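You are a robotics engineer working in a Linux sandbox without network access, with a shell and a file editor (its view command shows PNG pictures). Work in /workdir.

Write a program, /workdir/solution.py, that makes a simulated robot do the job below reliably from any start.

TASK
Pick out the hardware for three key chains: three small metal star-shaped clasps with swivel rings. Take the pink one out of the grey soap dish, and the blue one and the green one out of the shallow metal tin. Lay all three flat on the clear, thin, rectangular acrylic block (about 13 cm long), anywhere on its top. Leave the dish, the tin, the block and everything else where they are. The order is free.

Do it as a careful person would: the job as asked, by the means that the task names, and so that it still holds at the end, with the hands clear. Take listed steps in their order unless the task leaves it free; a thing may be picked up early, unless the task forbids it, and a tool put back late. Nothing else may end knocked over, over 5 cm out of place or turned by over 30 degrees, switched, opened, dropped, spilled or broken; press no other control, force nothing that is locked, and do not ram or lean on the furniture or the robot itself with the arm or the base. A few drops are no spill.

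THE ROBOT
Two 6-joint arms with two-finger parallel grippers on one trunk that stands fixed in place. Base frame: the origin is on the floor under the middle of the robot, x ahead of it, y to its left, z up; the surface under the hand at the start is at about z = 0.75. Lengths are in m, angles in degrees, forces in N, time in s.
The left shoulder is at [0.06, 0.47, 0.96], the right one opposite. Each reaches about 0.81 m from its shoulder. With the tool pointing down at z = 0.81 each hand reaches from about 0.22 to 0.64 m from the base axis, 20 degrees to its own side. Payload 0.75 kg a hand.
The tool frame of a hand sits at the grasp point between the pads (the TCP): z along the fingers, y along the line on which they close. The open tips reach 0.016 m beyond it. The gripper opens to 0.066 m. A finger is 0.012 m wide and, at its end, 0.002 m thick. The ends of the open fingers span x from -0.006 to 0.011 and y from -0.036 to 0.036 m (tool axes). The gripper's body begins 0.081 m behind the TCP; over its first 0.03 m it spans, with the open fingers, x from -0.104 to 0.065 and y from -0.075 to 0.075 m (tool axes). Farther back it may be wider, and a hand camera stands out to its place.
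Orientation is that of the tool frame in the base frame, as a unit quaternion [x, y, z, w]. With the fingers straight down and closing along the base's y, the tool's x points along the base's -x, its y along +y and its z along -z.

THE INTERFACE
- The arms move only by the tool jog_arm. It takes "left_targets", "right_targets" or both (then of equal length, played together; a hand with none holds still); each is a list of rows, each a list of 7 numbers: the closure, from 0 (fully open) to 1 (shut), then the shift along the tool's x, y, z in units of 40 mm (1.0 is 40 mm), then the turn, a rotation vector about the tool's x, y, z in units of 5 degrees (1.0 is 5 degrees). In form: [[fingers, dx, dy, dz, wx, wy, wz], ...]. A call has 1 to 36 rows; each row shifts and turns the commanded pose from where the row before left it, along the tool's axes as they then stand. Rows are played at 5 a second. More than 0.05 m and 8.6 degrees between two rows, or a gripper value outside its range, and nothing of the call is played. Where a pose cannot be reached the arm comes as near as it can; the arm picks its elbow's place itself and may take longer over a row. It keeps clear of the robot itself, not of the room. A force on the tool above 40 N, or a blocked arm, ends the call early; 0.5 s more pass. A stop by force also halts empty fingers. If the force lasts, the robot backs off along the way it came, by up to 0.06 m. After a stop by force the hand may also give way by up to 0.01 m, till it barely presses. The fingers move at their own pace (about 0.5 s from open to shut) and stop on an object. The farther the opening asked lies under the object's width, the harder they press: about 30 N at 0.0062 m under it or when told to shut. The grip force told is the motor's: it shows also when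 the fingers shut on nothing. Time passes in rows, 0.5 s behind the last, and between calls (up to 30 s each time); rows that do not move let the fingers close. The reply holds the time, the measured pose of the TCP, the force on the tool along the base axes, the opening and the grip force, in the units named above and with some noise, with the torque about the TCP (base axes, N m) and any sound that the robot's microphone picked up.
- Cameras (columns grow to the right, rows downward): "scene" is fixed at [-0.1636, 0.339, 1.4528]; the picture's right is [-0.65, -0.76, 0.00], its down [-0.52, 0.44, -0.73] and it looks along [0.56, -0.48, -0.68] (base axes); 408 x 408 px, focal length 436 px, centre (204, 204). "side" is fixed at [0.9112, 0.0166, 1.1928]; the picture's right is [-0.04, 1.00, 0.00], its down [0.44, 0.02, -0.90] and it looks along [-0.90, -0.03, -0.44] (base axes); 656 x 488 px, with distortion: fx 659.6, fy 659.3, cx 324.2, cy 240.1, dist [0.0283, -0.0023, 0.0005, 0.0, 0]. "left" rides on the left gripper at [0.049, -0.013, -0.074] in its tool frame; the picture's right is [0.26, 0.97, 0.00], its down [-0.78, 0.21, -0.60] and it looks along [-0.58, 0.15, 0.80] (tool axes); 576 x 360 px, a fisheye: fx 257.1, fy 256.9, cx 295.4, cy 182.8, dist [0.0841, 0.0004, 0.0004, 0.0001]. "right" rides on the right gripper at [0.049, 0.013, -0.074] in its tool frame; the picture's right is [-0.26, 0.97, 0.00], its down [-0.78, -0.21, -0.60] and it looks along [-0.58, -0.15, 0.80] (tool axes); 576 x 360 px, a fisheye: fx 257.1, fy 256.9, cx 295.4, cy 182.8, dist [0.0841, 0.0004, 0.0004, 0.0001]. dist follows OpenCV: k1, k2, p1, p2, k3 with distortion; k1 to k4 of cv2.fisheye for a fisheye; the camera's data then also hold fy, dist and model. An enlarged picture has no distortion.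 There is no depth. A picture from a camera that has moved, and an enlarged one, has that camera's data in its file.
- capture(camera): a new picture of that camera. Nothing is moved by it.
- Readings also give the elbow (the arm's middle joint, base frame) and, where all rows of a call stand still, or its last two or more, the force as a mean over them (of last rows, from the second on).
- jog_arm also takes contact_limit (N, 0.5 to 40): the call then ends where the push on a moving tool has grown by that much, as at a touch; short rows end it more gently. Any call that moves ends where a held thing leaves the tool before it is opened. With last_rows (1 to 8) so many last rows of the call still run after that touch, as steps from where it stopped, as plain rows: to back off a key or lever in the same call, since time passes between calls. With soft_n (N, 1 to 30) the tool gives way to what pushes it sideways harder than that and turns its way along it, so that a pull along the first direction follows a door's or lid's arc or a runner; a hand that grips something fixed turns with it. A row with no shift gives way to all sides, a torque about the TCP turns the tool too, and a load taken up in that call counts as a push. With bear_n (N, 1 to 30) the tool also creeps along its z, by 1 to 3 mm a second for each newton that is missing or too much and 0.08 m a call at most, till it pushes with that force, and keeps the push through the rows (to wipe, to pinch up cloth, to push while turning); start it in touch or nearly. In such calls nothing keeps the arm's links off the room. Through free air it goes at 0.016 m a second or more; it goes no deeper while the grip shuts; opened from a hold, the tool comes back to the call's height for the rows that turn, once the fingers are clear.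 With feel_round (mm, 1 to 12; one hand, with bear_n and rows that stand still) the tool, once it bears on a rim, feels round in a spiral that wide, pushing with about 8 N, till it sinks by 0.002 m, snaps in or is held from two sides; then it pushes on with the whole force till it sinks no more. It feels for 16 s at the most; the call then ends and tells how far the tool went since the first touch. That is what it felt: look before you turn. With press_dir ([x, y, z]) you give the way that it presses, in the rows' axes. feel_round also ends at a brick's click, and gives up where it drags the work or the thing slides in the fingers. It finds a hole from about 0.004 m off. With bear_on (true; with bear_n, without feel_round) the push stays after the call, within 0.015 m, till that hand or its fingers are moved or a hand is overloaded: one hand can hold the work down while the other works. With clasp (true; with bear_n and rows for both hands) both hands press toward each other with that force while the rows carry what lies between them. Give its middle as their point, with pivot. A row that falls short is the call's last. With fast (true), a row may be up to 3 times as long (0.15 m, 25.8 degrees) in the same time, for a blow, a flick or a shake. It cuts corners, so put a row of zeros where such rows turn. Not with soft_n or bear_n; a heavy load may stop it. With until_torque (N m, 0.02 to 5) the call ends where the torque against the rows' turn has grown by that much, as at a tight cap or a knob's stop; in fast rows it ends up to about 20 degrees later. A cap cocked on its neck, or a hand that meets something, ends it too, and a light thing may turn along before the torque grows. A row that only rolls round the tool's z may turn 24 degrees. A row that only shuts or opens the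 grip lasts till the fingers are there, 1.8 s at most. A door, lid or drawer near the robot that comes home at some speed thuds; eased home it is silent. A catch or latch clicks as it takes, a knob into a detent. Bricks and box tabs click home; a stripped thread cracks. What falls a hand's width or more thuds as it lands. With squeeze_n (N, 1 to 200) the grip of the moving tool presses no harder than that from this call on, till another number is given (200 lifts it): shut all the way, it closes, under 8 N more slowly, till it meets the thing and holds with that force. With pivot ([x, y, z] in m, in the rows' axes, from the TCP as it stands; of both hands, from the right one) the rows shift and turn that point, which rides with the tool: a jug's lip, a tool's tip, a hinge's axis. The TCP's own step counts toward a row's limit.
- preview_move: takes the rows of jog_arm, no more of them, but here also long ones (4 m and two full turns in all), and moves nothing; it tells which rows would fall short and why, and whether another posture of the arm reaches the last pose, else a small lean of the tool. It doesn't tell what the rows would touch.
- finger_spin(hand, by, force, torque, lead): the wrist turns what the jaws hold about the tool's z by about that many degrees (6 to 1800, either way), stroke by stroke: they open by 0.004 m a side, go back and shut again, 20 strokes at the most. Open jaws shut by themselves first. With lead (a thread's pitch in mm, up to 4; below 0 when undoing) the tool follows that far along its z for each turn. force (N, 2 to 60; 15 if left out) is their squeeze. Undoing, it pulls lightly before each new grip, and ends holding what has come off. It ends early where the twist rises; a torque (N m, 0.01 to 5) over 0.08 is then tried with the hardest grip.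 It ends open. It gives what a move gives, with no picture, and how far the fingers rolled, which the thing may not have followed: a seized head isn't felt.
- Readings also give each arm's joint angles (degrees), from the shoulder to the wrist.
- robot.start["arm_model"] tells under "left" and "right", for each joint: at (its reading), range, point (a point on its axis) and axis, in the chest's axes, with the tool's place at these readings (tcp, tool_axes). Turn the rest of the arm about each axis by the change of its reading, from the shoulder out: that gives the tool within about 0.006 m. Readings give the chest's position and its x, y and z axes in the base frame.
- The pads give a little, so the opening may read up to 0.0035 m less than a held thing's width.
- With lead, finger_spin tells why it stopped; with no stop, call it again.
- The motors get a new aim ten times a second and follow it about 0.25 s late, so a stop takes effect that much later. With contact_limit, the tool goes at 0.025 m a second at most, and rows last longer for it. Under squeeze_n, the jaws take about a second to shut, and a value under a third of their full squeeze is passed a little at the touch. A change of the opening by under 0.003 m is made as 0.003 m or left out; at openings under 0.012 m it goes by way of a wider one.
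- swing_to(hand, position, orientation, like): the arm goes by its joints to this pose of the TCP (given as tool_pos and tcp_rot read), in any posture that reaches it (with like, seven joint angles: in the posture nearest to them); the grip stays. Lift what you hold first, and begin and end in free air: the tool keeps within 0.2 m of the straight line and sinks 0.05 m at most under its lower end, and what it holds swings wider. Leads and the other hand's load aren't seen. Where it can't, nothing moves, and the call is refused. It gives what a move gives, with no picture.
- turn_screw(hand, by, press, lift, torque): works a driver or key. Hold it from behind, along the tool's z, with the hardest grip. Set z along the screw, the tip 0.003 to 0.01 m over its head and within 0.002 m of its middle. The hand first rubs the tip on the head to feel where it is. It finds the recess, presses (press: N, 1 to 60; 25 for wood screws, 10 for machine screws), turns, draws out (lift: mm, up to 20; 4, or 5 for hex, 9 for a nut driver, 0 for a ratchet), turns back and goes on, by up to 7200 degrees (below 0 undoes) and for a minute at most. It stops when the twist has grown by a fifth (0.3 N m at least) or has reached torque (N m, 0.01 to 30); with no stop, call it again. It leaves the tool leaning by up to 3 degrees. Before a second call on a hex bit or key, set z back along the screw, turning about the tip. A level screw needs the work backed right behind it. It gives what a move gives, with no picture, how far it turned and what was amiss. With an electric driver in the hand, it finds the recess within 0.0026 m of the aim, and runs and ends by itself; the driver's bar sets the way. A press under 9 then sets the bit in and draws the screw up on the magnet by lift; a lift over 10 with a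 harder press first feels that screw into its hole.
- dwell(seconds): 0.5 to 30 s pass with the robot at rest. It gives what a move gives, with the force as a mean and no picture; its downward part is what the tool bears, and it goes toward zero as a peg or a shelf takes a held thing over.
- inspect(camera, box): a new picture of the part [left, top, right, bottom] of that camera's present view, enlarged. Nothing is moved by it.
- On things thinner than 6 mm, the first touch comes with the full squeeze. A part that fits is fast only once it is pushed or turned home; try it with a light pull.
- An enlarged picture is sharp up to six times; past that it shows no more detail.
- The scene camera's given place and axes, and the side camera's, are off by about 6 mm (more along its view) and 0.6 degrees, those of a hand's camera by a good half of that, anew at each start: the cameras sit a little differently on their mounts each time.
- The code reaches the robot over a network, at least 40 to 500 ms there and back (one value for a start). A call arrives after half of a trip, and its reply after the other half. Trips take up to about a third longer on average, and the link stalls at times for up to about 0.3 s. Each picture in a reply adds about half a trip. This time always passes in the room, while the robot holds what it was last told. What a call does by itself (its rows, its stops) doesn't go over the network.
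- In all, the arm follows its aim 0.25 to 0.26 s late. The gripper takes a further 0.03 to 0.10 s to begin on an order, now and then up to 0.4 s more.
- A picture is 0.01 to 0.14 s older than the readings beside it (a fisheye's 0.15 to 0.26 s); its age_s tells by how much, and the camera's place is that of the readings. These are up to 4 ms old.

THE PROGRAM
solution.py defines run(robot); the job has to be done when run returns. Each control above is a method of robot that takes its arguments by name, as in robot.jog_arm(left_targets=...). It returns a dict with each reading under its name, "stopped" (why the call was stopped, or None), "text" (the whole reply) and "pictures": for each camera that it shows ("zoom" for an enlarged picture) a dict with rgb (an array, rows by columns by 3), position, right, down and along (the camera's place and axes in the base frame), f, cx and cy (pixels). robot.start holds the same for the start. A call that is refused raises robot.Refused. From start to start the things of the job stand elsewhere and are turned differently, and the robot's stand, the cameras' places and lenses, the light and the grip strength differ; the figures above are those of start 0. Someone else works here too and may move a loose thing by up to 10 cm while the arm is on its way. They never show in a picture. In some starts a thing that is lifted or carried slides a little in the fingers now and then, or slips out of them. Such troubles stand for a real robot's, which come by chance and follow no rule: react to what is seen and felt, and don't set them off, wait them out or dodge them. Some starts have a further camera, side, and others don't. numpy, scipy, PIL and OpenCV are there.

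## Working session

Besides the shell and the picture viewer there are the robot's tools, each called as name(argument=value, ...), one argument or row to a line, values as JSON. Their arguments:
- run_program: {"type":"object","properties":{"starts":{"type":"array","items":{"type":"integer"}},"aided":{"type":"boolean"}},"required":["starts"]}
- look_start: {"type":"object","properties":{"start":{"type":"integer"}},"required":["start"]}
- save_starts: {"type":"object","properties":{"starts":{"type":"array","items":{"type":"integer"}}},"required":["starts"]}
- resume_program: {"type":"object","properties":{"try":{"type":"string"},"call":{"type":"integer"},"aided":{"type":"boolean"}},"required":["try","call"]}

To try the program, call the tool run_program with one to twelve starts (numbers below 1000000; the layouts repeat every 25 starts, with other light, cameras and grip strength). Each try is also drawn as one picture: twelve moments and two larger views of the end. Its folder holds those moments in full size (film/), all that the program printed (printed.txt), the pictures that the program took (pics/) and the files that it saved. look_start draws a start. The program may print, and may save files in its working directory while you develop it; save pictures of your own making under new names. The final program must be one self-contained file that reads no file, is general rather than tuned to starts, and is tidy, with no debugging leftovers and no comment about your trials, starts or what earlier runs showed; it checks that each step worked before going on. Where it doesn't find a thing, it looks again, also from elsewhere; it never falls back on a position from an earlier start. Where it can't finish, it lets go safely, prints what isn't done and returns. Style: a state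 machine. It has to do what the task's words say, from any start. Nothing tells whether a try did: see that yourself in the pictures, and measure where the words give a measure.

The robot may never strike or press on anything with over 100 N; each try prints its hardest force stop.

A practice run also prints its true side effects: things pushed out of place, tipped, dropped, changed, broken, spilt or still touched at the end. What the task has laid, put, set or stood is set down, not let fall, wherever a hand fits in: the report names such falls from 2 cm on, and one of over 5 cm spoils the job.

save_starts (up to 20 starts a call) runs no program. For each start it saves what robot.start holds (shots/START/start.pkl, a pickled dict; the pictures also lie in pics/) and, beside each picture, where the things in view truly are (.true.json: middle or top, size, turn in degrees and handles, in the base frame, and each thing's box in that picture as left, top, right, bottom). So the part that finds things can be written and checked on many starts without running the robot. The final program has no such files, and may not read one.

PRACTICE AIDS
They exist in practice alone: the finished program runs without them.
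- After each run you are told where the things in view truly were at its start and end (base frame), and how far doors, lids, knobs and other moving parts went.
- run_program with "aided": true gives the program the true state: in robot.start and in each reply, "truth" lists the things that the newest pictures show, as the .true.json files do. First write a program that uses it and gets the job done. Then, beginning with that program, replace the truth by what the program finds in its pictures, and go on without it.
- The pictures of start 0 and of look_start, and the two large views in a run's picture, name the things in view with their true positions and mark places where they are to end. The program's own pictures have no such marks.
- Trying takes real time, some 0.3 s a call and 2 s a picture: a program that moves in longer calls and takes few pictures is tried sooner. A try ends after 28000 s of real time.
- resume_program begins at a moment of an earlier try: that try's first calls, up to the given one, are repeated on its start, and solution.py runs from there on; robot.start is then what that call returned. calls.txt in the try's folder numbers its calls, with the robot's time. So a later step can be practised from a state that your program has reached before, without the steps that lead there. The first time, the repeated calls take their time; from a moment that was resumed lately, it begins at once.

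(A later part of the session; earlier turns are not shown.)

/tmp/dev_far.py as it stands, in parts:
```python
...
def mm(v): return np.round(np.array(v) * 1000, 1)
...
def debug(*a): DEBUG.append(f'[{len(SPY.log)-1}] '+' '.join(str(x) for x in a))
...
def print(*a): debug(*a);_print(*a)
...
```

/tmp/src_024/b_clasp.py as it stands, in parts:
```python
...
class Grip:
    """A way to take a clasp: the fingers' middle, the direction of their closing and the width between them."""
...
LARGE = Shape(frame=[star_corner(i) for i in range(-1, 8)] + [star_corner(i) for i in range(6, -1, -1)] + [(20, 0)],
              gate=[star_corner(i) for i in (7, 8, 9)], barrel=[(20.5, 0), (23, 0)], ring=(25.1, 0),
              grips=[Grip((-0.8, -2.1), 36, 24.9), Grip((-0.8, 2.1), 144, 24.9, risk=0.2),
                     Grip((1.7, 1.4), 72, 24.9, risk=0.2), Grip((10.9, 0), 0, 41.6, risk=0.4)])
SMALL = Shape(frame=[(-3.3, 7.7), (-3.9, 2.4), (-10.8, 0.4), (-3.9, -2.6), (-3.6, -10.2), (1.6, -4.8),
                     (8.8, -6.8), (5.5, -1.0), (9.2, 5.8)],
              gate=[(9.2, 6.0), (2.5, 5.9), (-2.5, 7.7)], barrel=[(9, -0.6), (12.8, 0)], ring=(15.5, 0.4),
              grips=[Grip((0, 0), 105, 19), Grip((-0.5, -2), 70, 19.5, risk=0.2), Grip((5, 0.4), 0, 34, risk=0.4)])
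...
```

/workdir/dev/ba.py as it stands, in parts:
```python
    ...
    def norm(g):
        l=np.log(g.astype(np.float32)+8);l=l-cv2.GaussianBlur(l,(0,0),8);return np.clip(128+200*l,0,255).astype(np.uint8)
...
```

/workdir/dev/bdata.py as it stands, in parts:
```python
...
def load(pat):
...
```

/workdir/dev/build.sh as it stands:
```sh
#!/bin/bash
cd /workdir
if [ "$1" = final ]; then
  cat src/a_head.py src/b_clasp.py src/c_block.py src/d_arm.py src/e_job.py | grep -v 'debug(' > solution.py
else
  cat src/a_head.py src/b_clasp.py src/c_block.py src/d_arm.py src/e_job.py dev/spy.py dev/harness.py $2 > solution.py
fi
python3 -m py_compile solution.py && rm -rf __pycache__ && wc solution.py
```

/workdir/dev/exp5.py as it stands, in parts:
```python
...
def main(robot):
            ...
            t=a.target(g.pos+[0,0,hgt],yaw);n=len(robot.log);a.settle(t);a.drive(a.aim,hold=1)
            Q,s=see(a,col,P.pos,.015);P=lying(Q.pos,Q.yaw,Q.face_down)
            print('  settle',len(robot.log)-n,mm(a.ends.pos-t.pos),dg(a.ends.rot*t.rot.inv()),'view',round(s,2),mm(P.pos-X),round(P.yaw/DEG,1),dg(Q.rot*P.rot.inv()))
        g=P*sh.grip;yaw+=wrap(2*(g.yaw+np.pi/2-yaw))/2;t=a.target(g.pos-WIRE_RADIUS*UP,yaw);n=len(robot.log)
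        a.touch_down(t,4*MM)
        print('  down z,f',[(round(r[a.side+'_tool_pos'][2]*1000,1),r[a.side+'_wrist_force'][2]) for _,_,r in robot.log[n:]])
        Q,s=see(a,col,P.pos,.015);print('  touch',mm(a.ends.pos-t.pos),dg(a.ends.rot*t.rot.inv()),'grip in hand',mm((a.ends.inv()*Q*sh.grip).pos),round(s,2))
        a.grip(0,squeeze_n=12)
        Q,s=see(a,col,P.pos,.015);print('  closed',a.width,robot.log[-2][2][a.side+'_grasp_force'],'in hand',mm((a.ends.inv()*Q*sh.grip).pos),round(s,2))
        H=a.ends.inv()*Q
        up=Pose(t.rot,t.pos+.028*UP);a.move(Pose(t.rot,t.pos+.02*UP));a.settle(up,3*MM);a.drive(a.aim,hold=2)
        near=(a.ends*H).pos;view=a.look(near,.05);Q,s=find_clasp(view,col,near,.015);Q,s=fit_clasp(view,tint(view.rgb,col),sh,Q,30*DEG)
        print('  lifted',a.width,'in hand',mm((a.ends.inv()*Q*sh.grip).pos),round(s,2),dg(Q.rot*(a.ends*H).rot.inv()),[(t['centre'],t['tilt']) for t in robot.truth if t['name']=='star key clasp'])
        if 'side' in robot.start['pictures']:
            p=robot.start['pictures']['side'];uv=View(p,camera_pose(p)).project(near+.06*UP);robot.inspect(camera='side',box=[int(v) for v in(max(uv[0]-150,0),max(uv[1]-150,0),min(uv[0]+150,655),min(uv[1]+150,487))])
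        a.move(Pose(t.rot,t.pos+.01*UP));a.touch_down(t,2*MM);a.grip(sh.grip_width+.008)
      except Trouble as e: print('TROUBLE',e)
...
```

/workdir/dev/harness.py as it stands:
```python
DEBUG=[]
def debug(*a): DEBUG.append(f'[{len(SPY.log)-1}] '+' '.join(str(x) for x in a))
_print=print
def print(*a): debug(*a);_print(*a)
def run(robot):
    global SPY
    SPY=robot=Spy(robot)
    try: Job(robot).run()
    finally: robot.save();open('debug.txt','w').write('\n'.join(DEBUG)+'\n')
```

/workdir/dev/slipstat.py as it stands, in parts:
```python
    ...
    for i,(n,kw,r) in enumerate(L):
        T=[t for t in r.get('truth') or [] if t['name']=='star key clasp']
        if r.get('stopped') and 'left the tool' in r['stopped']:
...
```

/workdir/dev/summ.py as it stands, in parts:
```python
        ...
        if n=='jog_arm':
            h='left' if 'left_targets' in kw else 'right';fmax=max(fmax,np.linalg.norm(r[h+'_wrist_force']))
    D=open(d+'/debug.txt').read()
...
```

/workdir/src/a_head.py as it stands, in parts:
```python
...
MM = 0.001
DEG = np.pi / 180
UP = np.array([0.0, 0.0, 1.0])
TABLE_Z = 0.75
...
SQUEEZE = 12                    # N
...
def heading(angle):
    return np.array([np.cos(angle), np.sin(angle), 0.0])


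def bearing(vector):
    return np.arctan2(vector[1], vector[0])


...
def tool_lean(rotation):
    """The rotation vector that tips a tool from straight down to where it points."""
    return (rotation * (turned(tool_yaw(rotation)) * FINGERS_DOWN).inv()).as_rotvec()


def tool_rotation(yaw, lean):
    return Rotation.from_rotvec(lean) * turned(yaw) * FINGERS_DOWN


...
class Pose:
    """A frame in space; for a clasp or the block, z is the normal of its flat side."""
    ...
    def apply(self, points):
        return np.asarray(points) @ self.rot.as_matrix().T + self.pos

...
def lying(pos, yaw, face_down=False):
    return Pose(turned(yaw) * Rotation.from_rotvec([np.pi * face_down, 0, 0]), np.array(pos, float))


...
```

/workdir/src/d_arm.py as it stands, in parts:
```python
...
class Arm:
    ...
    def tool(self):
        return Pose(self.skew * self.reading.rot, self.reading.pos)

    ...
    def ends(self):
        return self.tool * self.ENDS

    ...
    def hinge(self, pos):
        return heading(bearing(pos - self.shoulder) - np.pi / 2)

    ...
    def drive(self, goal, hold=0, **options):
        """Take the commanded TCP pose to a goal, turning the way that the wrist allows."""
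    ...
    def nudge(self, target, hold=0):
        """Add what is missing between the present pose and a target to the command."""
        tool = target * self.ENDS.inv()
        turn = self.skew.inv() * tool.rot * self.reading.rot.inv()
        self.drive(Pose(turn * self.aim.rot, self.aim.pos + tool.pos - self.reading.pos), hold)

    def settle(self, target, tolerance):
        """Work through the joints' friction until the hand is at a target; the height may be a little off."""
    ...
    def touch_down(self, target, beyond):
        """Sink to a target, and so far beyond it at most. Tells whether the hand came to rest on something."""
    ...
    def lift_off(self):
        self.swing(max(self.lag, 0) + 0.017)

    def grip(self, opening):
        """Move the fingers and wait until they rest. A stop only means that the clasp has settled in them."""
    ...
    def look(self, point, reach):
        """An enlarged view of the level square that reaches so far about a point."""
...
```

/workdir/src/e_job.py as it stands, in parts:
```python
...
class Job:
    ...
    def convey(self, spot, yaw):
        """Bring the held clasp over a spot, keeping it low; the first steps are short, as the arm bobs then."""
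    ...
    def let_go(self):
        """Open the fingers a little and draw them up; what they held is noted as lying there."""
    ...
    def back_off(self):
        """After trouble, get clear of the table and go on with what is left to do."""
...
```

```bash
cd /workdir; cat runs/027_start*/debug.txt
```

```text
[7] fingers left [1.  2.5 6. ] 0.83 0
[9] fingers right [-0.2 -1.7 -3.5] 0.82 0
[77] grip green skew [ 3.5 -1.1 -0.2] yaw -60 miss [ 0.9 -0.1 -1. ] True
[79] gripped [385.9 168.8 756.3] w 0.0119 lag 9.3 10.8 [([0.37, 0.14, 0.756], -97.0, 0), ([0.37, 0.193, 0.756], -79.0, 0)]
[80] lifted [387.1 167.3 760.2] w 0.0119 lag -13.3 11.0 [([0.37, 0.14, 0.756], -97.0, 0), ([0.371, 0.191, 0.759], -79.0, 2)]
[83] up [384.7 169.1 798.3] w 0.0119 lag -13.2 10.1 [([0.37, 0.14, 0.756], -97.0, 0), ([0.369, 0.193, 0.797], -79.0, 5)]
[84] squeeze 6 [385.  168.2 799.5] w 0.0119 lag -12.0 11.2 [([0.37, 0.14, 0.756], -97.0, 0), ([0.369, 0.192, 0.798], -79.0, 5)]
[85] squeeze 3 [385.6 167.8 800.4] w 0.0119 lag -11.1 11.3 [([0.37, 0.14, 0.756], -97.0, 0), ([0.369, 0.191, 0.799], -79.0, 6)]
[86] squeeze 2 [385.7 167.5 801.2] w 0.0119 lag -10.3 11.2 [([0.37, 0.14, 0.756], -97.0, 0), ([0.37, 0.191, 0.8], -79.0, 6)]
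[87] squeeze 1.5 [386.  167.4 802. ] w 0.0119 lag -9.5 10.4 [([0.37, 0.14, 0.756], -97.0, 0), ([0.37, 0.191, 0.8], -79.0, 6)]
[88] squeeze 1 [386.3 166.8 802.6] w 0.0119 lag -8.9 10.8 [([0.37, 0.14, 0.756], -97.0, 0), ([0.37, 0.191, 0.801], -79.0, 6)]
[89] squeeze 1 [386.4 166.7 803.1] w 0.0119 lag -8.4 10.4 [([0.37, 0.14, 0.756], -97.0, 0), ([0.37, 0.19, 0.802], -79.0, 6)]
[111] down [385.9 169.1 756.3] w 0.0119 lag 10.4 10.5 [([0.37, 0.14, 0.756], -97.0, 0), ([0.369, 0.193, 0.756], -78.0, 0)]
[150] grip blue skew [ 3.6 -1.8  0.1] yaw -127 miss [-0.7  0.2  1.1] True
[152]   width 0.0
[156] grip, blue clasp: the fingers did not close on the clasp alone
[185] grip blue skew [ 3.5 -2.  -1. ] yaw -180 miss [0.6 3.3 1.5] True
[187] gripped [372.2 136.9 756.7] w 0.0122 lag 8.6 10.4 [([0.357, 0.138, 0.756], 159.0, 178), ([0.372, 0.186, 0.756], -78.0, 0)]
[188] lifted [372.7 134.7 758. ] w 0.0122 lag -16.0 9.3 [([0.357, 0.136, 0.757], 159.0, 178)]
[191] up [370.7 135.6 801.2] w 0.0122 lag -13.2 10.0 [([0.355, 0.137, 0.8], 159.0, 178)]
[192] lift, blue clasp: the left arm was stopped: stopped in row 13 (left hand): the held thing left the tool; the commanded pose is now the measured one
[196] Not on the block: blue, green, pink
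[4] fingers left [-3.3 -4.  -0.3] 0.75 0
[6] fingers right [-5.4 -1.7  6. ] 0.8 0
[20] search, green clasp: the clasp is not where it was
[61] grip green skew [ 3.8 -2.1 -1.1] yaw -130 miss [ 0.8  0.2 -2.2] True
[63] gripped [386.4 197.5 756. ] w 0.012 lag 10.2 10.0 [([0.408, 0.212, 0.756], -170.0, 0)]
[64] lifted [389.  195.4 761.9] w 0.012 lag -11.5 10.3 [([0.41, 0.211, 0.761], -170.0, 1)]
[67] up [387.9 196.  798.4] w 0.012 lag -10.6 10.1 [([0.409, 0.211, 0.798], -169.0, 5)]
[68] lift, green clasp: the left arm was stopped: stopped in row 4 (left hand): the held thing left the tool; the commanded pose is now the measured one
[95] grip blue skew [ 3.1 -3.2 -0.5] yaw -120 miss [ 0.4 -3.8  0.9] True
[97] gripped [384.6 155.1 756.3] w 0.0118 lag 9.5 10.4 [([0.373, 0.141, 0.756], -108.0, 1), ([0.389, 0.197, 0.756], -166.0, 0)]
[98] lifted [385.3 153.8 760.3] w 0.0118 lag -13.3 10.7 [([0.374, 0.139, 0.76], -108.0, 2), ([0.389, 0.197, 0.756], -166.0, 0)]
[101] up [383.2 154.9 797.6] w 0.0118 lag -13.6 10.8 [([0.372, 0.141, 0.797], -108.0, 2), ([0.389, 0.197, 0.756], -166.0, 0)]
[102] squeeze 6 [383.8 154.6 798.9] w 0.0118 lag -12.3 11.0 [([0.373, 0.14, 0.798], -108.0, 2), ([0.389, 0.197, 0.756], -166.0, 0)]
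[103] squeeze 3 [384.3 154.7 799.9] w 0.0118 lag -11.3 10.9 [([0.373, 0.14, 0.799], -108.0, 2), ([0.389, 0.197, 0.756], -166.0, 0)]
[104] squeeze 2 [384.7 154.3 800.9] w 0.0118 lag -10.3 10.8 [([0.374, 0.14, 0.8], -108.0, 2), ([0.389, 0.197, 0.756], -166.0, 0)]
[105] squeeze 1.5 [384.9 154.1 801.5] w 0.0118 lag -9.7 10.8 [([0.374, 0.14, 0.801], -108.0, 2), ([0.389, 0.197, 0.756], -166.0, 0)]
[106] squeeze 1 [385.1 153.8 802.2] w 0.0118 lag -9.0 11.1 [([0.374, 0.14, 0.802], -108.0, 2), ([0.389, 0.197, 0.756], -166.0, 0)]
[107] squeeze 1 [385.7 153.7 802.8] w 0.0118 lag -8.4 10.8 [([0.375, 0.139, 0.802], -108.0, 2), ([0.389, 0.197, 0.756], -166.0, 0)]
[125] down [386.  156.2 756. ] w 0.0118 lag 11.3 10.4 [([0.374, 0.142, 0.756], -108.0, 2), ([0.389, 0.197, 0.756], -166.0, 0)]
[131] Not on the block: blue, green, pink
```

```bash
cd /workdir; cat > dev/flip1.py <<'E'

# experiment: ring grip, light squeeze
RING={LARGE:Grip((25.6,0),90,13.1),SMALL:Grip((17,0.4),90,13.1)}
def tr(tag,arm):
    p=arm.ends.pos;T=[(t['centre'],t['yaw'],t['tilt']) for t in SPY.truth if t['name']=='star key clasp' and np.linalg.norm(np.subtract(t['centre'],p)[:2])<.035]
    debug(tag,mm(p),'w',arm.width,'lag',mm(arm.lag),SPY.log[-1][2].get(arm.side+'_grasp_force'),T)
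_Job=Job
PLAN=[('green',3),('green',1),('blue',3),('blue',1),('pink',2)]
class Job(_Job):
    def choose(s):
        global SQUEEZE
        s.n=getattr(s,'n',0);s.k=getattr(s,'k',0)+1
        if s.n>=len(PLAN) or s.k>9: return s.finish
        s.colour,SQUEEZE=PLAN[s.n];debug('==',PLAN[s.n])
        return s.search
    def pick_grip(s,view): s.grasp=RING[s.shape];s.repeats=0
    def find_block(s): return s.seat
    def lift(s):
        s.n+=1;arm=s.arm;tr('gripped',arm);arm.lift_off();tr('lifted',arm)
        for h in(.02,.03,.04,.045):
            arm.nudge(Pose(arm.ends.rot,s.origin.pos+h*UP),hold=2);tr('up',arm)
        arm.drive(arm.aim,hold=12);tr('wait',arm)
        arm.look(arm.ends.pos,.045)
        arm.touch_down(s.origin,.012);tr('down',arm);s.let_go()
        return s.choose
E
dev/build.sh dev dev/flip1.py
```

```text
 1195  6609 56608 solution.py
```

run_program(
  starts=[1,9],
  aided=true,
)

```text
start 1: the program ran to its end; ended at 758 s after 454 calls; force stops 0; side effects: clasp blue tipped; picture: runs/028_start1/film.png
truly, at the start (base frame, m): star key clasp middle [0.338, -0.219, 0.761], turned -95.0 degrees; acrylic block top [0.303, -0.031, 0.759], turned -47.0 degrees; star key clasp middle [0.371, 0.146, 0.756], turned -90.0 degrees; star key clasp middle [0.37, 0.196, 0.756], turned -90.0 degrees; clay cat charm middle [0.41, -0.14, 0.757], turned -90.0 degrees; pink clasp gate middle [0.33, -0.226, 0.762], turned to -0.0 degrees (shut 0.0, open 28.0); thick paintbrush middle [0.481, -0.033, 0.845], turned 124.0 degrees; soap dish middle [0.34, -0.22, 0.762], turned 0.0 degrees; pink swivel ring middle [0.348, -0.242, 0.761], turned to 2.8 degrees (shut 0.0, open 360.0); charm clasp middle [0.407, -0.137, 0.752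], turned to 0.0 degrees (shut 0.0, open 360.0); yellow swivel ring middle [0.405, -0.117, 0.752], turned to -0.0 degrees (shut -100.0, open 100.0); green clasp gate middle [0.363, 0.187, 0.756], turned to -0.0 degrees (shut 0.0, open 28.0); green swivel ring middle [0.383, 0.173, 0.756], turned to 0.0 degrees (shut 0.0, open 360.0); small baking tin middle [0.37, 0.17, 0.757], turned -90.0 degrees; blue swivel ring middle [0.377, 0.158, 0.756], turned to -0.0 degrees (shut 0.0, open 360.0); medium paintbrush middle [0.487, -0.018, 0.832], turned 127.0 degrees
truly, at the end (base frame, m): star key clasp middle [0.338, -0.219, 0.761], turned -95.0 degrees; acrylic block top [0.303, -0.031, 0.759], turned -47.0 degrees; star key clasp middle [0.352, 0.107, 0.764], turned -116.0 degrees; star key clasp middle [0.37, 0.177, 0.756], turned -56.0 degrees; unpainted bear middle [0.321, 0.41, 0.754], turned -75.0 degrees; unpainted bear middle [0.301, 0.48, 0.754], turned -110.0 degrees; unpainted heart middle [0.384, 0.45, 0.754], turned -80.0 degrees; pink swivel ring middle [0.348, -0.242, 0.761], turned to 2.8 degrees (shut 0.0, open 360.0); pink clasp gate middle [0.33, -0.226, 0.762], turned to -0.0 degrees (shut 0.0, open 28.0); soap dish middle [0.34, -0.22, 0.762], turned 0.0 degrees; unpainted heart middle [0.399, 0.515, 0.754], turned -125.0 degrees; acrylic clay roller middle [0.36, 0.593, 0.762], turned -87.0 degrees; silicone clay shaper middle [0.51, 0.455, 0.753], turned 7.0 degrees; green clasp gate middle [0.368, 0.166, 0.756], turned to -0.0 degrees (shut 0.0, open 28.0); green swivel ring middle [0.392, 0.165, 0.756], turned to 11.6 degrees (shut 0.0, open 360.0); varnish brush middle [0.54, 0.41, 0.754], turned -10.0 degrees
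truly, parts that move: pink clasp gate turns from 0 (shut) to 28 (open) degrees: -0 at the start, -0 to -0 on the way, -0 at the end; pink swivel ring turns from 0 (shut) to 360 (open) degrees: 2.8 at the start, 2.8 to 2.8 on the way, 2.8 at the end; charm clasp turns from 0 (shut) to 360 (open) degrees: 0 at the start, 0 to 0 on the way, 0 at the end; yellow swivel ring turns from -100 (shut) to 100 (open) degrees: -0 at the start, -0 to -0 on the way, -0 at the end; green clasp gate turns from 0 (shut) to 28 (open) degrees: -0 at the start, -0 to -0 on the way, -0 at the end; green swivel ring turns from 0 (shut) to 360 (open) degrees: 0 at the start, 0 to 19.2 on the way, 11.6 at the end; blue swivel ring turns from 0 (shut) to 360 (open) degrees: -0 at the start, -2 to 0.1 on the way, -1.8 at the end; case snap tab turns from 0 (shut) to 25 (open) degrees: -0 at the start, -0 to -0 on the way, -0 at the end
grip, green clasp: the fingers did not close on the clasp alone
grip, green clasp: the fingers did not close on the clasp alone
grip, blue clasp: the fingers did not close on the clasp alone
seat, blue clasp: the clasp is not where it was
search, blue clasp: the clasp was not found
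search, blue clasp: the clasp was not found
Not on the block: blue, green, pink

start 9: the program ran to its end; ended at 493 s after 366 calls; force stops 0; side effects: none; picture: runs/028_start9/film.png
truly, at the start (base frame, m): star key clasp middle [0.338, -0.219, 0.761], turned -95.0 degrees; acrylic block top [0.286, -0.017, 0.759], turned 86.0 degrees; star key clasp middle [0.371, 0.146, 0.756], turned -90.0 degrees; star key clasp middle [0.37, 0.196, 0.756], turned -90.0 degrees; blue swivel ring middle [0.377, 0.158, 0.756], turned to -0.0 degrees (shut 0.0, open 360.0); green swivel ring middle [0.383, 0.173, 0.756], turned to 0.0 degrees (shut 0.0, open 360.0); blue clasp gate middle [0.365, 0.151, 0.756], turned to -0.0 degrees (shut 0.0, open 28.0); green clasp gate middle [0.363, 0.187, 0.756], turned to -0.0 degrees (shut 0.0, open 28.0); small baking tin middle [0.37, 0.17, 0.757], turned -90.0 degrees; bottle cap middle [0.562, 0.096, 0.841], turned -43.0 degrees; thick paintbrush middle [0.481, -0.033, 0.845], turned 124.0 degrees; paper cup middle [0.552, 0.168, 0.806], turned -90.0 degrees; thin paintbrush middle [0.485, -0.007, 0.826], turned 154.0 degrees; medium paintbrush middle [0.487, -0.018, 0.832], turned 127.0 degrees; paper rinse cup middle [0.469, -0.009, 0.806], turned -90.0 degrees; crumpled tissue middle [0.493, 0.061, 0.757]
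truly, at the end (base frame, m): star key clasp middle [0.338, -0.219, 0.761], turned -95.0 degrees; acrylic block top [0.286, -0.017, 0.759], turned 86.0 degrees; star key clasp middle [0.359, 0.125, 0.756], turned -156.0 degrees; star key clasp middle [0.374, 0.173, 0.756], turned -50.0 degrees; unpainted bear middle [0.321, 0.41, 0.754], turned -75.0 degrees; unpainted bear middle [0.301, 0.48, 0.754], turned -110.0 degrees; unpainted heart middle [0.384, 0.45, 0.754], turned -80.0 degrees; pink swivel ring middle [0.348, -0.242, 0.761], turned to 2.8 degrees (shut 0.0, open 360.0); pink clasp gate middle [0.33, -0.226, 0.762], turned to -0.0 degrees (shut 0.0, open 28.0); soap dish middle [0.34, -0.22, 0.762], turned 0.0 degrees; unpainted heart middle [0.399, 0.515, 0.754], turned -125.0 degrees; acrylic clay roller middle [0.36, 0.593, 0.762], turned -87.0 degrees; silicone clay shaper middle [0.51, 0.455, 0.753], turned 7.0 degrees; green clasp gate middle [0.373, 0.162, 0.756], turned to -0.0 degrees (shut 0.0, open 28.0); green swivel ring middle [0.397, 0.163, 0.756], turned to 9.4 degrees (shut 0.0, open 360.0); varnish brush middle [0.54, 0.41, 0.754], turned -10.0 degrees
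truly, parts that move: blue swivel ring turns from 0 (shut) to 360 (open) degrees: -0 at the start, -170.8 to -0 on the way, -170.8 at the end; green swivel ring turns from 0 (shut) to 360 (open) degrees: 0 at the start, 0 to 32.8 on the way, 9.4 at the end; blue clasp gate turns from 0 (shut) to 28 (open) degrees: -0 at the start, -0 to -0 on the way, -0 at the end; green clasp gate turns from 0 (shut) to 28 (open) degrees: -0 at the start, -0 to -0 on the way, -0 at the end; yellow swivel ring turns from -100 (shut) to 100 (open) degrees: -0 at the start, -0 to -0 on the way, -0 at the end; pink clasp gate turns from 0 (shut) to 28 (open) degrees: -0 at the start, -0 to -0 on the way, -0 at the end; pink swivel ring turns from 0 (shut) to 360 (open) degrees: 2.8 at the start, 2.8 to 2.8 on the way, 2.8 at the end; pliers handle turns from 0 (shut) to 34 (open) degrees: -0 at the start, -0 to -0 on the way, -0 at the end
grip, green clasp: the fingers did not close on the clasp alone
lift, green clasp: the left arm was stopped: stopped in row 2 (left hand): the held thing left the tool; the commanded pose is now the measured one
grip, green clasp: the fingers did not close on the clasp alone
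lift, green clasp: the left arm was stopped: stopped in row 2 (left hand): the held thing left the tool; the commanded pose is now the measured one
grip, blue clasp: the fingers did not close on the clasp alone
grip, blue clasp: the fingers did not close on the clasp alone
grip, blue clasp: the fingers did not close on the clasp alone
grip, blue clasp: the fingers did not close on the clasp alone
seat, blue clasp: something keeps the fingers from coming down
Not on the block: blue, green, pink
```

```bash
cd /workdir; cat runs/028_start*/debug.txt | cut -c1-170
```

```text
[4] fingers left [ 1.7 -2.6 -1.2] 0.79 0
[6] fingers right [ 2.4  2.2 -1. ] 0.77 0
[6] == ('green', 3)
[43] grip green skew [-0.  -0.2  4.5] yaw 120 miss [ 1.1  0.1 -1.4] True
[45] gripped [383.1 175.6 754. ] w 0.0124 lag 6.8 2.1 [([0.368, 0.194, 0.756], -80.0, 0)]
[46] lifted [385.5 173.5 759.5] w 0.0124 lag -11.8 1.8 [([0.37, 0.192, 0.761], -80.0, 1)]
[47] up [384.4 174.3 774.9] w 0.0124 lag -11.2 2.4 [([0.369, 0.193, 0.776], -80.0, 4)]
[48] up [383.  175.4 785.2] w 0.0124 lag -10.3 2.6 [([0.367, 0.194, 0.786], -80.0, 5)]
[49] up [382.  176.5 793.4] w 0.0124 lag -11.2 2.1 [([0.366, 0.195, 0.794], -80.0, 6)]
[50] up [380.4 178.6 797.3] w 0.0124 lag -13.1 2.1 [([0.365, 0.197, 0.798], -79.0, 6)]
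[51] wait [381.3 178.2 798.7] w 0.0124 lag -11.7 2.3 [([0.366, 0.196, 0.8], -79.0, 6)]
[68] down [382.9 176.9 754.3] w 0.0127 lag 8.8 2.6 [([0.367, 0.195, 0.756], -79.0, 0)]
[72] == ('green', 1)
[98] grip green skew [ 0.  -0.1  5. ] yaw -49 miss [-1.7 -0.1 -1.3] True
[113] grip green skew [ 0.  -0.1  5. ] yaw -49 miss [-0.9  0.4 -1.2] True
[115]   width 0.0213
[119] grip, green clasp: the fingers did not close on the clasp alone
[119] == ('green', 1)
[142] grip green skew [ 0.  -0.2  5. ] yaw -49 miss [4.1 0.3 1.2] True
[159] grip green skew [ 0.  -0.2  5. ] yaw -49 miss [ 1.3 -0.6 -1.2] True
[161]   width 0.0213
[165] grip, green clasp: the fingers did not close on the clasp alone
[165] == ('green', 1)
[199] grip green skew [ 0.1 -0.3  5. ] yaw -49 miss [ 0.1 -0.7 -1.1] True
[201] gripped [385.6 170.6 754.1] w 0.0124 lag 7.3 3.0 [([0.365, 0.188, 0.756], -70.0, 0)]
[202] lifted [386.1 168.7 758.4] w 0.0119 lag -13.0 2.0 [([0.364, 0.18, 0.759], -57.0, 3)]
[203] up [386.6 168.6 775.9] w 0.0119 lag -11.1 1.8 [([0.364, 0.18, 0.775], -57.0, 6)]
[204] up [383.2 170.7 783.7] w 0.0119 lag -11.5 2.1 [([0.361, 0.182, 0.783], -57.0, 7)]
[205] up [380.7 172.9 791.9] w 0.0119 lag -13.8 1.6 [([0.358, 0.184, 0.792], -57.0, 6)]
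[206] up [382.5 171.2 798.3] w 0.0119 lag -14.6 1.5 [([0.36, 0.183, 0.798], -57.0, 7)]
[207] wait [383.5 170.3 799.9] w 0.0119 lag -13.0 1.8 [([0.361, 0.182, 0.8], -57.0, 7)]
[225] down [383.7 171.1 754.2] w 0.0119 lag 8.8 1.6 [([0.361, 0.183, 0.756], -57.0, 0)]
[229] == ('blue', 3)
[263] grip blue skew [-0.3 -0.2  4.8] yaw -152 miss [ 0.1 -1.3  0.3] True
[265] gripped [360.3 123.1 754.4] w 0.0124 lag 5.6 4.7 [([0.343, 0.115, 0.756], -133.0, 1)]
[266] lifted [360.9 122.  757.1] w 0.0124 lag -14.5 4.6 [([0.344, 0.114, 0.759], -133.0, 1)]
[267] up [360.7 122.6 776. ] w 0.0124 lag -12.8 3.8 [([0.344, 0.115, 0.778], -133.0, 1)]
[268] up [360.2 124.4 784.1] w 0.0124 lag -13.0 4.6 [([0.343, 0.117, 0.786], -133.0, 1)]
[269] up [358.9 125.9 793.7] w 0.0124 lag -13.6 4.0 [([0.342, 0.118, 0.795], -133.0, 1)]
[270] up [357.3 127.9 797. ] w 0.0124 lag -15.9 4.6 [([0.34, 0.12, 0.799], -133.0, 1)]
[271] wait [358.1 127.1 798.7] w 0.0124 lag -14.2 4.1 [([0.341, 0.119, 0.8], -133.0, 1)]
[289] down [358.6 124.8 754.2] w 0.0124 lag 8.8 4.5 [([0.341, 0.117, 0.756], -133.0, 1)]
[293] == ('blue', 1)
[327] grip blue skew [-0.2  0.   4.6] yaw -164 miss [-0.2  1.   0.8] True
[329]   width 0.0205
[333] grip, blue clasp: the fingers did not close on the clasp alone
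[333] == ('blue', 1)
[364] seat, blue clasp: the clasp is not where it was
[365] == ('blue', 1)
[409] search, blue clasp: the clasp was not found
[409] == ('blue', 1)
[453] search, blue clasp: the clasp was not found
[454] Not on the block: blue, green, pink
[4] fingers left [-1.2 -0.6 -3.1] 0.87 0
[6] fingers right [-3.6  2.6  0.5] 0.89 0
[6] == ('green', 3)
[49] grip green skew [ 0.2 -0.5 -2.6] yaw -60 miss [ 1.6 -1.   0.4] True
[64] grip green skew [ 0.2 -0.5 -2.6] yaw -60 miss [ 1.7 -0.9  0.8] True
[67]   width 0.0029
[72] grip, green clasp: the fingers did not close on the clasp alone
[72] == ('green', 3)
[98] grip green skew [ 0.2 -0.3 -2.4] yaw -56 miss [ 0.  -0.3 -1. ] True
[100] gripped [380.2 177.4 753.8] w 0.0126 lag 10.5 1.5 [([0.374, 0.143, 0.756], -93.0, 0), ([0.361, 0.198, 0.756], -76.0, 0)]
[101] lift, green clasp: the left arm was stopped: stopped in row 2 (left hand): the held thing left the tool; the commanded pose is now the measured one
[105] == ('green', 1)
[130] grip green skew [ 0.5 -0.6 -2.5] yaw -42 miss [-1.6  0.2 -0.7] True
[147] grip green skew [ 0.5 -0.6 -2.5] yaw -42 miss [ 0.1 -1.2 -0.8] True
[149]   width 0.0176
[153] grip, green clasp: the fingers did not close on the clasp alone
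[153] == ('green', 1)
[188] grip green skew [ 0.7 -0.4 -2.2] yaw -39 miss [-0.9 -0.4 -0.4] True
[190] gripped [383.2 178.6 753.7] w 0.0122 lag 9.3 3.7 [([0.36, 0.191, 0.756], -57.0, 0)]
[191] lift, green clasp: the left arm was stopped: stopped in row 2 (left hand): the held thing left the tool; the commanded pose is now the measured one
[195] == ('blue', 3)
[222] grip blue skew [-0.2 -0.  -2.9] yaw -125 miss [ 0.5 -0.4  0.5] True
[224]   width 0.0202
[228] grip, blue clasp: the fingers did not close on the clasp alone
[228] == ('blue', 3)
[253] grip blue skew [-0.  -0.  -2.9] yaw -125 miss [-0.6  2.6  0.2] True
[255]   width 0.022
[260] grip, blue clasp: the fingers did not close on the clasp alone
[260] == ('blue', 3)
[284] grip blue skew [-0.1  0.  -2.8] yaw -124 miss [0.4 1.3 0.4] True
[288]   width 0.0018
[292] grip, blue clasp: the fingers did not close on the clasp alone
[292] == ('blue', 3)
[295]   search blue [0.37381124 0.13222022 0.758     ] 0.74 [371.7 128.3 754.1]
[317] grip blue skew [-0.1  0.  -2.8] yaw -131 miss [-2.4  0.3 -0.2] True
[332] grip blue skew [-0.1  0.  -2.8] yaw -130 miss [ 0.4  0.5 -1. ] True
[334]   width 0.0
[338] grip, blue clasp: the fingers did not close on the clasp alone
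[338] == ('blue', 3)
[363] grip blue skew [-0.6  0.5 -2.4] yaw 173 miss [-2.8  0.8  3.9] True
[363] seat, blue clasp: something keeps the fingers from coming down
[366] Not on the block: blue, green, pink
```

```bash
cd /workdir; cat > dev/flip2.py <<'E'

# experiment: pole vault
CROSS={LARGE:LARGE.grips[2],SMALL:SMALL.grips[0]}
def tr(tag,arm):
    p=arm.ends.pos;T=[(t['centre'],t['yaw'],t['tilt']) for t in SPY.truth if t['name']=='star key clasp' and np.linalg.norm(np.subtract(t['centre'],p)[:2])<.03]
    debug(tag,mm(p),'w',arm.width,'lag',mm(arm.lag),'lean',round(np.linalg.norm(tool_lean(arm.tool.rot))/DEG),SPY.log[-1][2].get(arm.side+'_wrist_force'),T)
_gy=grip_yaws
def grip_yaws(arm,grip):
    ring=JOB.clasps[JOB.colour].rot.apply([1,0,0])
    return sorted(_gy(arm,grip),key=lambda y:heading(y)@ring)[:1]
_Job=Job
PLAN=[('green',(.36,.33),55),('blue',(.37,.17),52)]
class Job(_Job):
    def choose(s):
        global JOB;JOB=s
        s.n=getattr(s,'n',0);s.k=getattr(s,'k',0)+1
        if s.n>=len(PLAN) or s.k>5: return s.finish
        s.colour,s.site,s.theta=PLAN[s.n];debug('==',PLAN[s.n])
        return s.search
    def pick_grip(s,view): s.grasp=CROSS[s.shape];s.repeats=0
    def find_block(s): return s.seat
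    def carry(s):
        s.n+=1;arm=s.arm;site=np.r_[s.site,TABLE_Z];yaw=bearing(site-arm.shoulder)
        s.convey(site,yaw);tr('there',arm);rot=tool_rotation(yaw,s.theta*DEG*arm.hinge(site))
        arm.settle(Pose(arm.ends.rot,site+.05*UP),5*MM)
        arm.nudge(Pose(rot,site+.055*UP),hold=2);tr('leaned',arm)
        arm.settle(Pose(rot,site+.05*UP),5*MM);tr('settled',arm)
        s.robot.capture(camera='scene')
        ok=arm.touch_down(Pose(rot,site+.028*UP),.012);tr(f'down {ok}',arm)
        s.robot.capture(camera='scene')
        for k in range(10):
            arm.drive(Pose(arm.aim.rot,arm.aim.pos-.004*heading(yaw)),hold=1);tr('back',arm)
        s.robot.capture(camera='scene')
        s.clasps[s.colour],s.held=lying(arm.ends.pos,0),None
        arm.grip(.04);tr('open',arm)
        arm.nudge(Pose(rot,arm.ends.pos+.04*UP));tr('left',arm)
        return s.choose
E
dev/build.sh dev dev/flip2.py
```

```text
 1207  6624 57293 solution.py
```

run_program(
  starts=[9,4],
  aided=true,
)

```text
start 9: the program ran to its end; ended at 127 s after 93 calls; force stops 0; side effects: none; picture: runs/029_start9/film.png
truly, at the start (base frame, m): star key clasp middle [0.338, -0.219, 0.761], turned -95.0 degrees; acrylic block top [0.286, -0.017, 0.759], turned 86.0 degrees; star key clasp middle [0.371, 0.146, 0.756], turned -90.0 degrees; star key clasp middle [0.37, 0.196, 0.756], turned -90.0 degrees; blue swivel ring middle [0.377, 0.158, 0.756], turned to -0.0 degrees (shut 0.0, open 360.0); green swivel ring middle [0.383, 0.173, 0.756], turned to 0.0 degrees (shut 0.0, open 360.0); blue clasp gate middle [0.365, 0.151, 0.756], turned to -0.0 degrees (shut 0.0, open 28.0); green clasp gate middle [0.363, 0.187, 0.756], turned to -0.0 degrees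 (shut 0.0, open 28.0); small baking tin middle [0.37, 0.17, 0.757], turned -90.0 degrees; bottle cap middle [0.562, 0.096, 0.841], turned -43.0 degrees; thick paintbrush middle [0.481, -0.033, 0.845], turned 124.0 degrees; paper cup middle [0.552, 0.168, 0.806], turned -90.0 degrees; thin paintbrush middle [0.485, -0.007, 0.826], turned 154.0 degrees; medium paintbrush middle [0.487, -0.018, 0.832], turned 127.0 degrees; paper rinse cup middle [0.469, -0.009, 0.806], turned -90.0 degrees; crumpled tissue middle [0.493, 0.061, 0.757]
truly, at the end (base frame, m): star key clasp middle [0.338, -0.219, 0.761], turned -95.0 degrees; acrylic block top [0.286, -0.017, 0.759], turned 86.0 degrees; star key clasp middle [0.375, 0.143, 0.756], turned -90.0 degrees; star key clasp middle [0.375, 0.325, 0.752], turned 156.0 degrees; unpainted bear middle [0.321, 0.41, 0.754], turned -75.0 degrees; green swivel ring middle [0.349, 0.323, 0.752], turned to 3.1 degrees (shut 0.0, open 360.0); green clasp gate middle [0.37, 0.335, 0.752], turned to -0.0 degrees (shut 0.0, open 28.0); unpainted bear middle [0.301, 0.48, 0.754], turned -110.0 degrees; unpainted heart middle [0.384, 0.45, 0.754], turned -80.0 degrees; pink swivel ring middle [0.348, -0.242, 0.761], turned to 2.8 degrees (shut 0.0, open 360.0); pink clasp gate middle [0.33, -0.226, 0.762], turned to -0.0 degrees (shut 0.0, open 28.0); soap dish middle [0.34, -0.22, 0.762], turned 0.0 degrees; unpainted heart middle [0.399, 0.515, 0.754], turned -125.0 degrees; acrylic clay roller middle [0.36, 0.593, 0.762], turned -87.0 degrees; silicone clay shaper middle [0.51, 0.455, 0.753], turned 7.0 degrees; small baking tin middle [0.374, 0.167, 0.757], turned -90.0 degrees
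truly, parts that move: blue swivel ring turns from 0 (shut) to 360 (open) degrees: -0 at the start, -0 to -0 on the way, -0 at the end; green swivel ring turns from 0 (shut) to 360 (open) degrees: 0 at the start, 0 to 3.1 on the way, 3.1 at the end; blue clasp gate turns from 0 (shut) to 28 (open) degrees: -0 at the start, -0 to -0 on the way, -0 at the end; green clasp gate turns from 0 (shut) to 28 (open) degrees: -0 at the start, -0.1 to -0 on the way, -0 at the end; yellow swivel ring turns from -100 (shut) to 100 (open) degrees: -0 at the start, -0 to -0 on the way, -0 at the end; pink clasp gate turns from 0 (shut) to 28 (open) degrees: -0 at the start, -0 to -0 on the way, -0 at the end; pink swivel ring turns from 0 (shut) to 360 (open) degrees: 2.8 at the start, 2.8 to 2.8 on the way, 2.8 at the end; pliers handle turns from 0 (shut) to 34 (open) degrees: -0 at the start, -0 to -0 on the way, -0 at the end
search, green clasp: the clasp is not where it was
carry, green clasp: the left arm was stopped: it cannot get there
carry, green clasp: the left arm was stopped: it cannot get there
carry, green clasp: the left arm was stopped: it cannot get there
carry, green clasp: the left arm was stopped: it cannot get there
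carry, green clasp: the left arm was stopped: it cannot get there
carry, green clasp: the left arm was stopped: stopped in row 5 (left hand): the held thing left the tool; the commanded pose is now the measured one
Not on the block: blue, green, pink

start 4: the program ran to its end; ended at 110 s after 101 calls; force stops 0; side effects: clasp green was dropped, not set down; picture: runs/029_start4/film.png
truly, at the start (base frame, m): star key clasp middle [0.338, -0.219, 0.761], turned -95.0 degrees; acrylic block top [0.296, -0.032, 0.759], turned 54.0 degrees; star key clasp middle [0.371, 0.146, 0.756], turned -90.0 degrees; star key clasp middle [0.37, 0.196, 0.756], turned -90.0 degrees; thick paintbrush middle [0.481, -0.033, 0.845], turned 124.0 degrees; medium paintbrush middle [0.487, -0.018, 0.832], turned 127.0 degrees; thin paintbrush middle [0.485, -0.007, 0.826], turned 154.0 degrees; clay cat charm middle [0.41, -0.14, 0.757], turned -90.0 degrees; pink clasp gate middle [0.33, -0.226, 0.762], turned to -0.0 degrees (shut 0.0, open 28.0); yellow swivel ring middle [0.405, -0.117, 0.752], turned to -0.0 degrees (shut -100.0, open 100.0); green clasp gate middle [0.363, 0.187, 0.756], turned to -0.0 degrees (shut 0.0, open 28.0); bear key charm middle [0.396, -0.067, 0.754], turned -90.0 degrees; soap dish middle [0.34, -0.22, 0.762], turned 0.0 degrees; paper rinse cup middle [0.469, -0.009, 0.806], turned -90.0 degrees; green swivel ring middle [0.383, 0.173, 0.756], turned to 0.0 degrees (shut 0.0, open 360.0); acrylic block middle [0.296, -0.032, 0.754], turned 54.0 degrees
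truly, at the end (base frame, m): star key clasp middle [0.338, -0.219, 0.761], turned -95.0 degrees; acrylic block top [0.296, -0.032, 0.759], turned 54.0 degrees; star key clasp middle [0.368, 0.148, 0.756], turned -90.0 degrees; star key clasp middle [0.375, 0.309, 0.752], turned -173.0 degrees; unpainted bear middle [0.321, 0.41, 0.754], turned -75.0 degrees; green clasp gate middle [0.366, 0.315, 0.752], turned to -0.0 degrees (shut 0.0, open 28.0); unpainted bear middle [0.301, 0.48, 0.754], turned -110.0 degrees; green swivel ring middle [0.354, 0.294, 0.752], turned to -1.4 degrees (shut 0.0, open 360.0); unpainted heart middle [0.384, 0.45, 0.754], turned -80.0 degrees; pink swivel ring middle [0.348, -0.242, 0.761], turned to 2.8 degrees (shut 0.0, open 360.0); pink clasp gate middle [0.33, -0.226, 0.762], turned to -0.0 degrees (shut 0.0, open 28.0); soap dish middle [0.34, -0.22, 0.762], turned 0.0 degrees; unpainted heart middle [0.399, 0.515, 0.754], turned -125.0 degrees; acrylic clay roller middle [0.36, 0.593, 0.762], turned -87.0 degrees; silicone clay shaper middle [0.51, 0.455, 0.753], turned 7.0 degrees; small baking tin middle [0.367, 0.172, 0.757], turned -90.0 degrees
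truly, parts that move: pink clasp gate turns from 0 (shut) to 28 (open) degrees: -0 at the start, -0 to -0 on the way, -0 at the end; yellow swivel ring turns from -100 (shut) to 100 (open) degrees: -0 at the start, -0 to -0 on the way, -0 at the end; green clasp gate turns from 0 (shut) to 28 (open) degrees: -0 at the start, -0 to -0 on the way, -0 at the end; green swivel ring turns from 0 (shut) to 360 (open) degrees: 0 at the start, -1.4 to 0 on the way, -1.4 at the end; pink swivel ring turns from 0 (shut) to 360 (open) degrees: 2.8 at the start, 2.8 to 2.8 on the way, 2.8 at the end; blue swivel ring turns from 0 (shut) to 360 (open) degrees: -0 at the start, -0 to -0 on the way, 0 at the end; blue clasp gate turns from 0 (shut) to 28 (open) degrees: -0 at the start, -0 to -0 on the way, -0 at the end; pliers handle turns from 0 (shut) to 34 (open) degrees: -0 at the start, -0 to -0 on the way, -0 at the end
search, green clasp: the clasp is not where it was
carry, green clasp: the left arm was stopped: it cannot get there
carry, green clasp: the left arm was stopped: it cannot get there
carry, green clasp: the left arm was stopped: it cannot get there
carry, green clasp: the left arm was stopped: stopped in row 1 (left hand): the held thing left the tool; the commanded pose is now the measured one
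Not on the block: blue, green, pink
```

```bash
cd /workdir; cat runs/029_start*/debug.txt | cut -c1-170
```

```text
[7] fingers left [1.  2.5 6. ] 0.83 0
[9] fingers right [-0.2 -1.7 -3.5] 0.82 0
[9] == ('green', (0.36, 0.33), 55)
[25] search, green clasp: the clasp is not where it was
[25] == ('green', (0.36, 0.33), 55)
[71] grip green skew [ 3.  -1.2  0.3] yaw 47 miss [-0.2 -0.6 -1. ] True
[75]   held 0.0255 0.95 [-0.3 -0.4 -1.6] [-1.  1.] -4
[83] there [360.4 327.4 785.2] w 0.0255 lag -4.2 lean 1 [12.5, -5.3, -6.2] [([0.362, 0.329, 0.786], 146.0, 2)]
[86] carry, green clasp: the left arm was stopped: it cannot get there
[87] there [359.2 331.7 789.4] w 0.0255 lag 5.8 lean 2 [-11.9, 6.5, 2.1] [([0.361, 0.333, 0.79], 147.0, 3)]
[91] carry, green clasp: the left arm was stopped: it cannot get there
[92] there [358.6 331.3 787.9] w 0.0252 lag 4.3 lean 2 [-11.9, 3.9, 2.0] [([0.363, 0.332, 0.789], 154.0, 3)]
[96] carry, green clasp: the left arm was stopped: it cannot get there
[97] carry, green clasp: the left arm was stopped: stopped in row 1 (left hand): the held thing left the tool; the commanded pose is now the measured one
[101] Not on the block: blue, green, pink
[4] fingers left [-1.2 -0.6 -3.1] 0.87 0
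[6] fingers right [-3.6  2.6  0.5] 0.88 0
[6] == ('green', (0.36, 0.33), 55)
[17] search, green clasp: the clasp is not where it was
[17] == ('green', (0.36, 0.33), 55)
[53] grip green skew [ 0.3  0.3 -3.1] yaw 47 miss [-0.8  0.2 -0.4] True
[57]   held 0.0256 0.96 [-0.4 -0.3 -1. ] [-1.  0.] -4
[65] there [360.3 329.6 782.6] w 0.0256 lag -6.1 lean 0 [12.2, -6.4, -6.3] [([0.364, 0.329, 0.784], 152.0, 2)]
[68] carry, green clasp: the left arm was stopped: it cannot get there
[69] carry, green clasp: the left arm was stopped: it cannot get there
[70] there [358.4 327.3 788. ] w 0.0252 lag 6.5 lean 2 [-10.2, 3.8, 1.8] [([0.362, 0.326, 0.789], 152.0, 4)]
[74] carry, green clasp: the left arm was stopped: it cannot get there
[75] there [360.8 327.5 789.8] w 0.0252 lag 8.3 lean 2 [-11.8, 4.6, 2.0] [([0.365, 0.327, 0.791], 153.0, 4)]
[79] carry, green clasp: the left arm was stopped: it cannot get there
[80] there [359.5 327.2 788.6] w 0.0252 lag 7.1 lean 2 [-10.7, 3.5, 3.2] [([0.364, 0.326, 0.79], 153.0, 5)]
[84] carry, green clasp: the left arm was stopped: it cannot get there
[85] there [361.1 329.2 789. ] w 0.0252 lag 7.5 lean 1 [-11.0, 4.5, 2.9] [([0.365, 0.328, 0.79], 154.0, 5)]
[89] carry, green clasp: the left arm was stopped: stopped in row 5 (left hand): the held thing left the tool; the commanded pose is now the measured one
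[93] Not on the block: blue, green, pink
```

```bash
cd /workdir; python3 - <<'E'
import pickle
L=pickle.load(open('runs/029_start4/log.pkl','rb'))
for i in (86,97): print(L[i][2]['text'][:700],'\n')
E
```

```text
clock: 89.3
left_tool_pos: [0.3571, 0.3323, 0.8187]
left_tcp_rot: [0.21, 0.948, -0.079, 0.225]
left_wrist_force: [12.1, -5.0, -5.5]
left_wrist_torque: [-0.12, 0.27, -0.16]
left_width: 0.0255
left_grasp_force: 11.3
left_joint angles: [22.3, 4.6, 0.0, 144.9, 52.8, 5.4, -54.3]
left_elbow: [0.1371, 0.438, 1.2541]
left hand out of reach, approached as far as the arm can: row 5 (row 5: the arm can't take that pose from this posture; short by 0.001 m and 6.0 degrees)
right_tool_pos: [0.3062, -0.3792, 0.9853]
right_tcp_rot: [0.001, 1.0, 0.005, 0.0]
right_wrist_force: [-0.2, -0.1, 0.5]
right_wrist_torque: [-0.01, -0.01, -0.01]
right_width: 0.066
right_grasp_force: 0.1
right_joint angles: [19.8, -16.4 

clock: 102.2
left_tool_pos: [0.3595, 0.3291, 0.8208]
left_tcp_rot: [0.21, 0.958, -0.069, 0.182]
left_wrist_force: [5.0, -3.0, 1.0]
left_wrist_torque: [0.03, 0.34, -0.11]
left_width: 0.0
left_grasp_force: 17.9
left_joint angles: [22.9, 5.2, 0.0, 140.4, 17.7, 12.9, -18.4]
left_elbow: [0.14, 0.436, 1.2529]
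right_tool_pos: [0.3062, -0.3792, 0.9853]
right_tcp_rot: [0.001, 1.0, 0.005, 0.0]
right_wrist_force: [-0.1, 0.3, 0.7]
right_wrist_torque: [-0.01, -0.01, 0.02]
right_width: 0.066
right_grasp_force: 0.1
right_joint angles: [19.8, -16.4, 0.0, 121.8, 0.6, 74.5, 19.8]
right_elbow: [0.0342, -0.4789, 1.2651]
left joints allow a turn about the tool's z of: [160.0, -190.0]
chest position: [0.0, -0.0,  
```

```bash
cd /workdir; python3 - <<'E'
p='dev/flip2.py';s=open(p).read()
s=s.replace("""        arm.nudge(Pose(rot,site+.055*UP),hold=2);tr('leaned',arm)
""","""        arm.drive(Pose(tool_rotation(yaw,np.zeros(3)),site+.075*UP),hold=2)
        arm.drive(Pose(rot,site+.07*UP),hold=2);tr('leaned',arm);debug(SPY.log[-1][2]['left_joint angles'])
        rot=arm.skew*rot
""").replace("""        arm.nudge(Pose(rot,arm.ends.pos+.04*UP));tr('left',arm)
""","""        arm.nudge(Pose(rot,arm.ends.pos+.04*UP));tr('left',arm)
        yaw=bearing(arm.aim.pos-arm.shoulder);arm.drive(Pose(tool_rotation(yaw,s.theta*DEG*arm.hinge(arm.aim.pos)),arm.aim.pos),hold=2);arm.drive(Pose(tool_rotation(yaw,np.zeros(3)),arm.aim.pos+.05*UP))
""").replace("    def find_block(s)","    def back_off(s): return s.finish if s.held else super().back_off()\n    def find_block(s)")
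open(p,'w').write(s)
E
dev/build.sh dev dev/flip2.py
```

```text
 1211  6636 57710 solution.py
```

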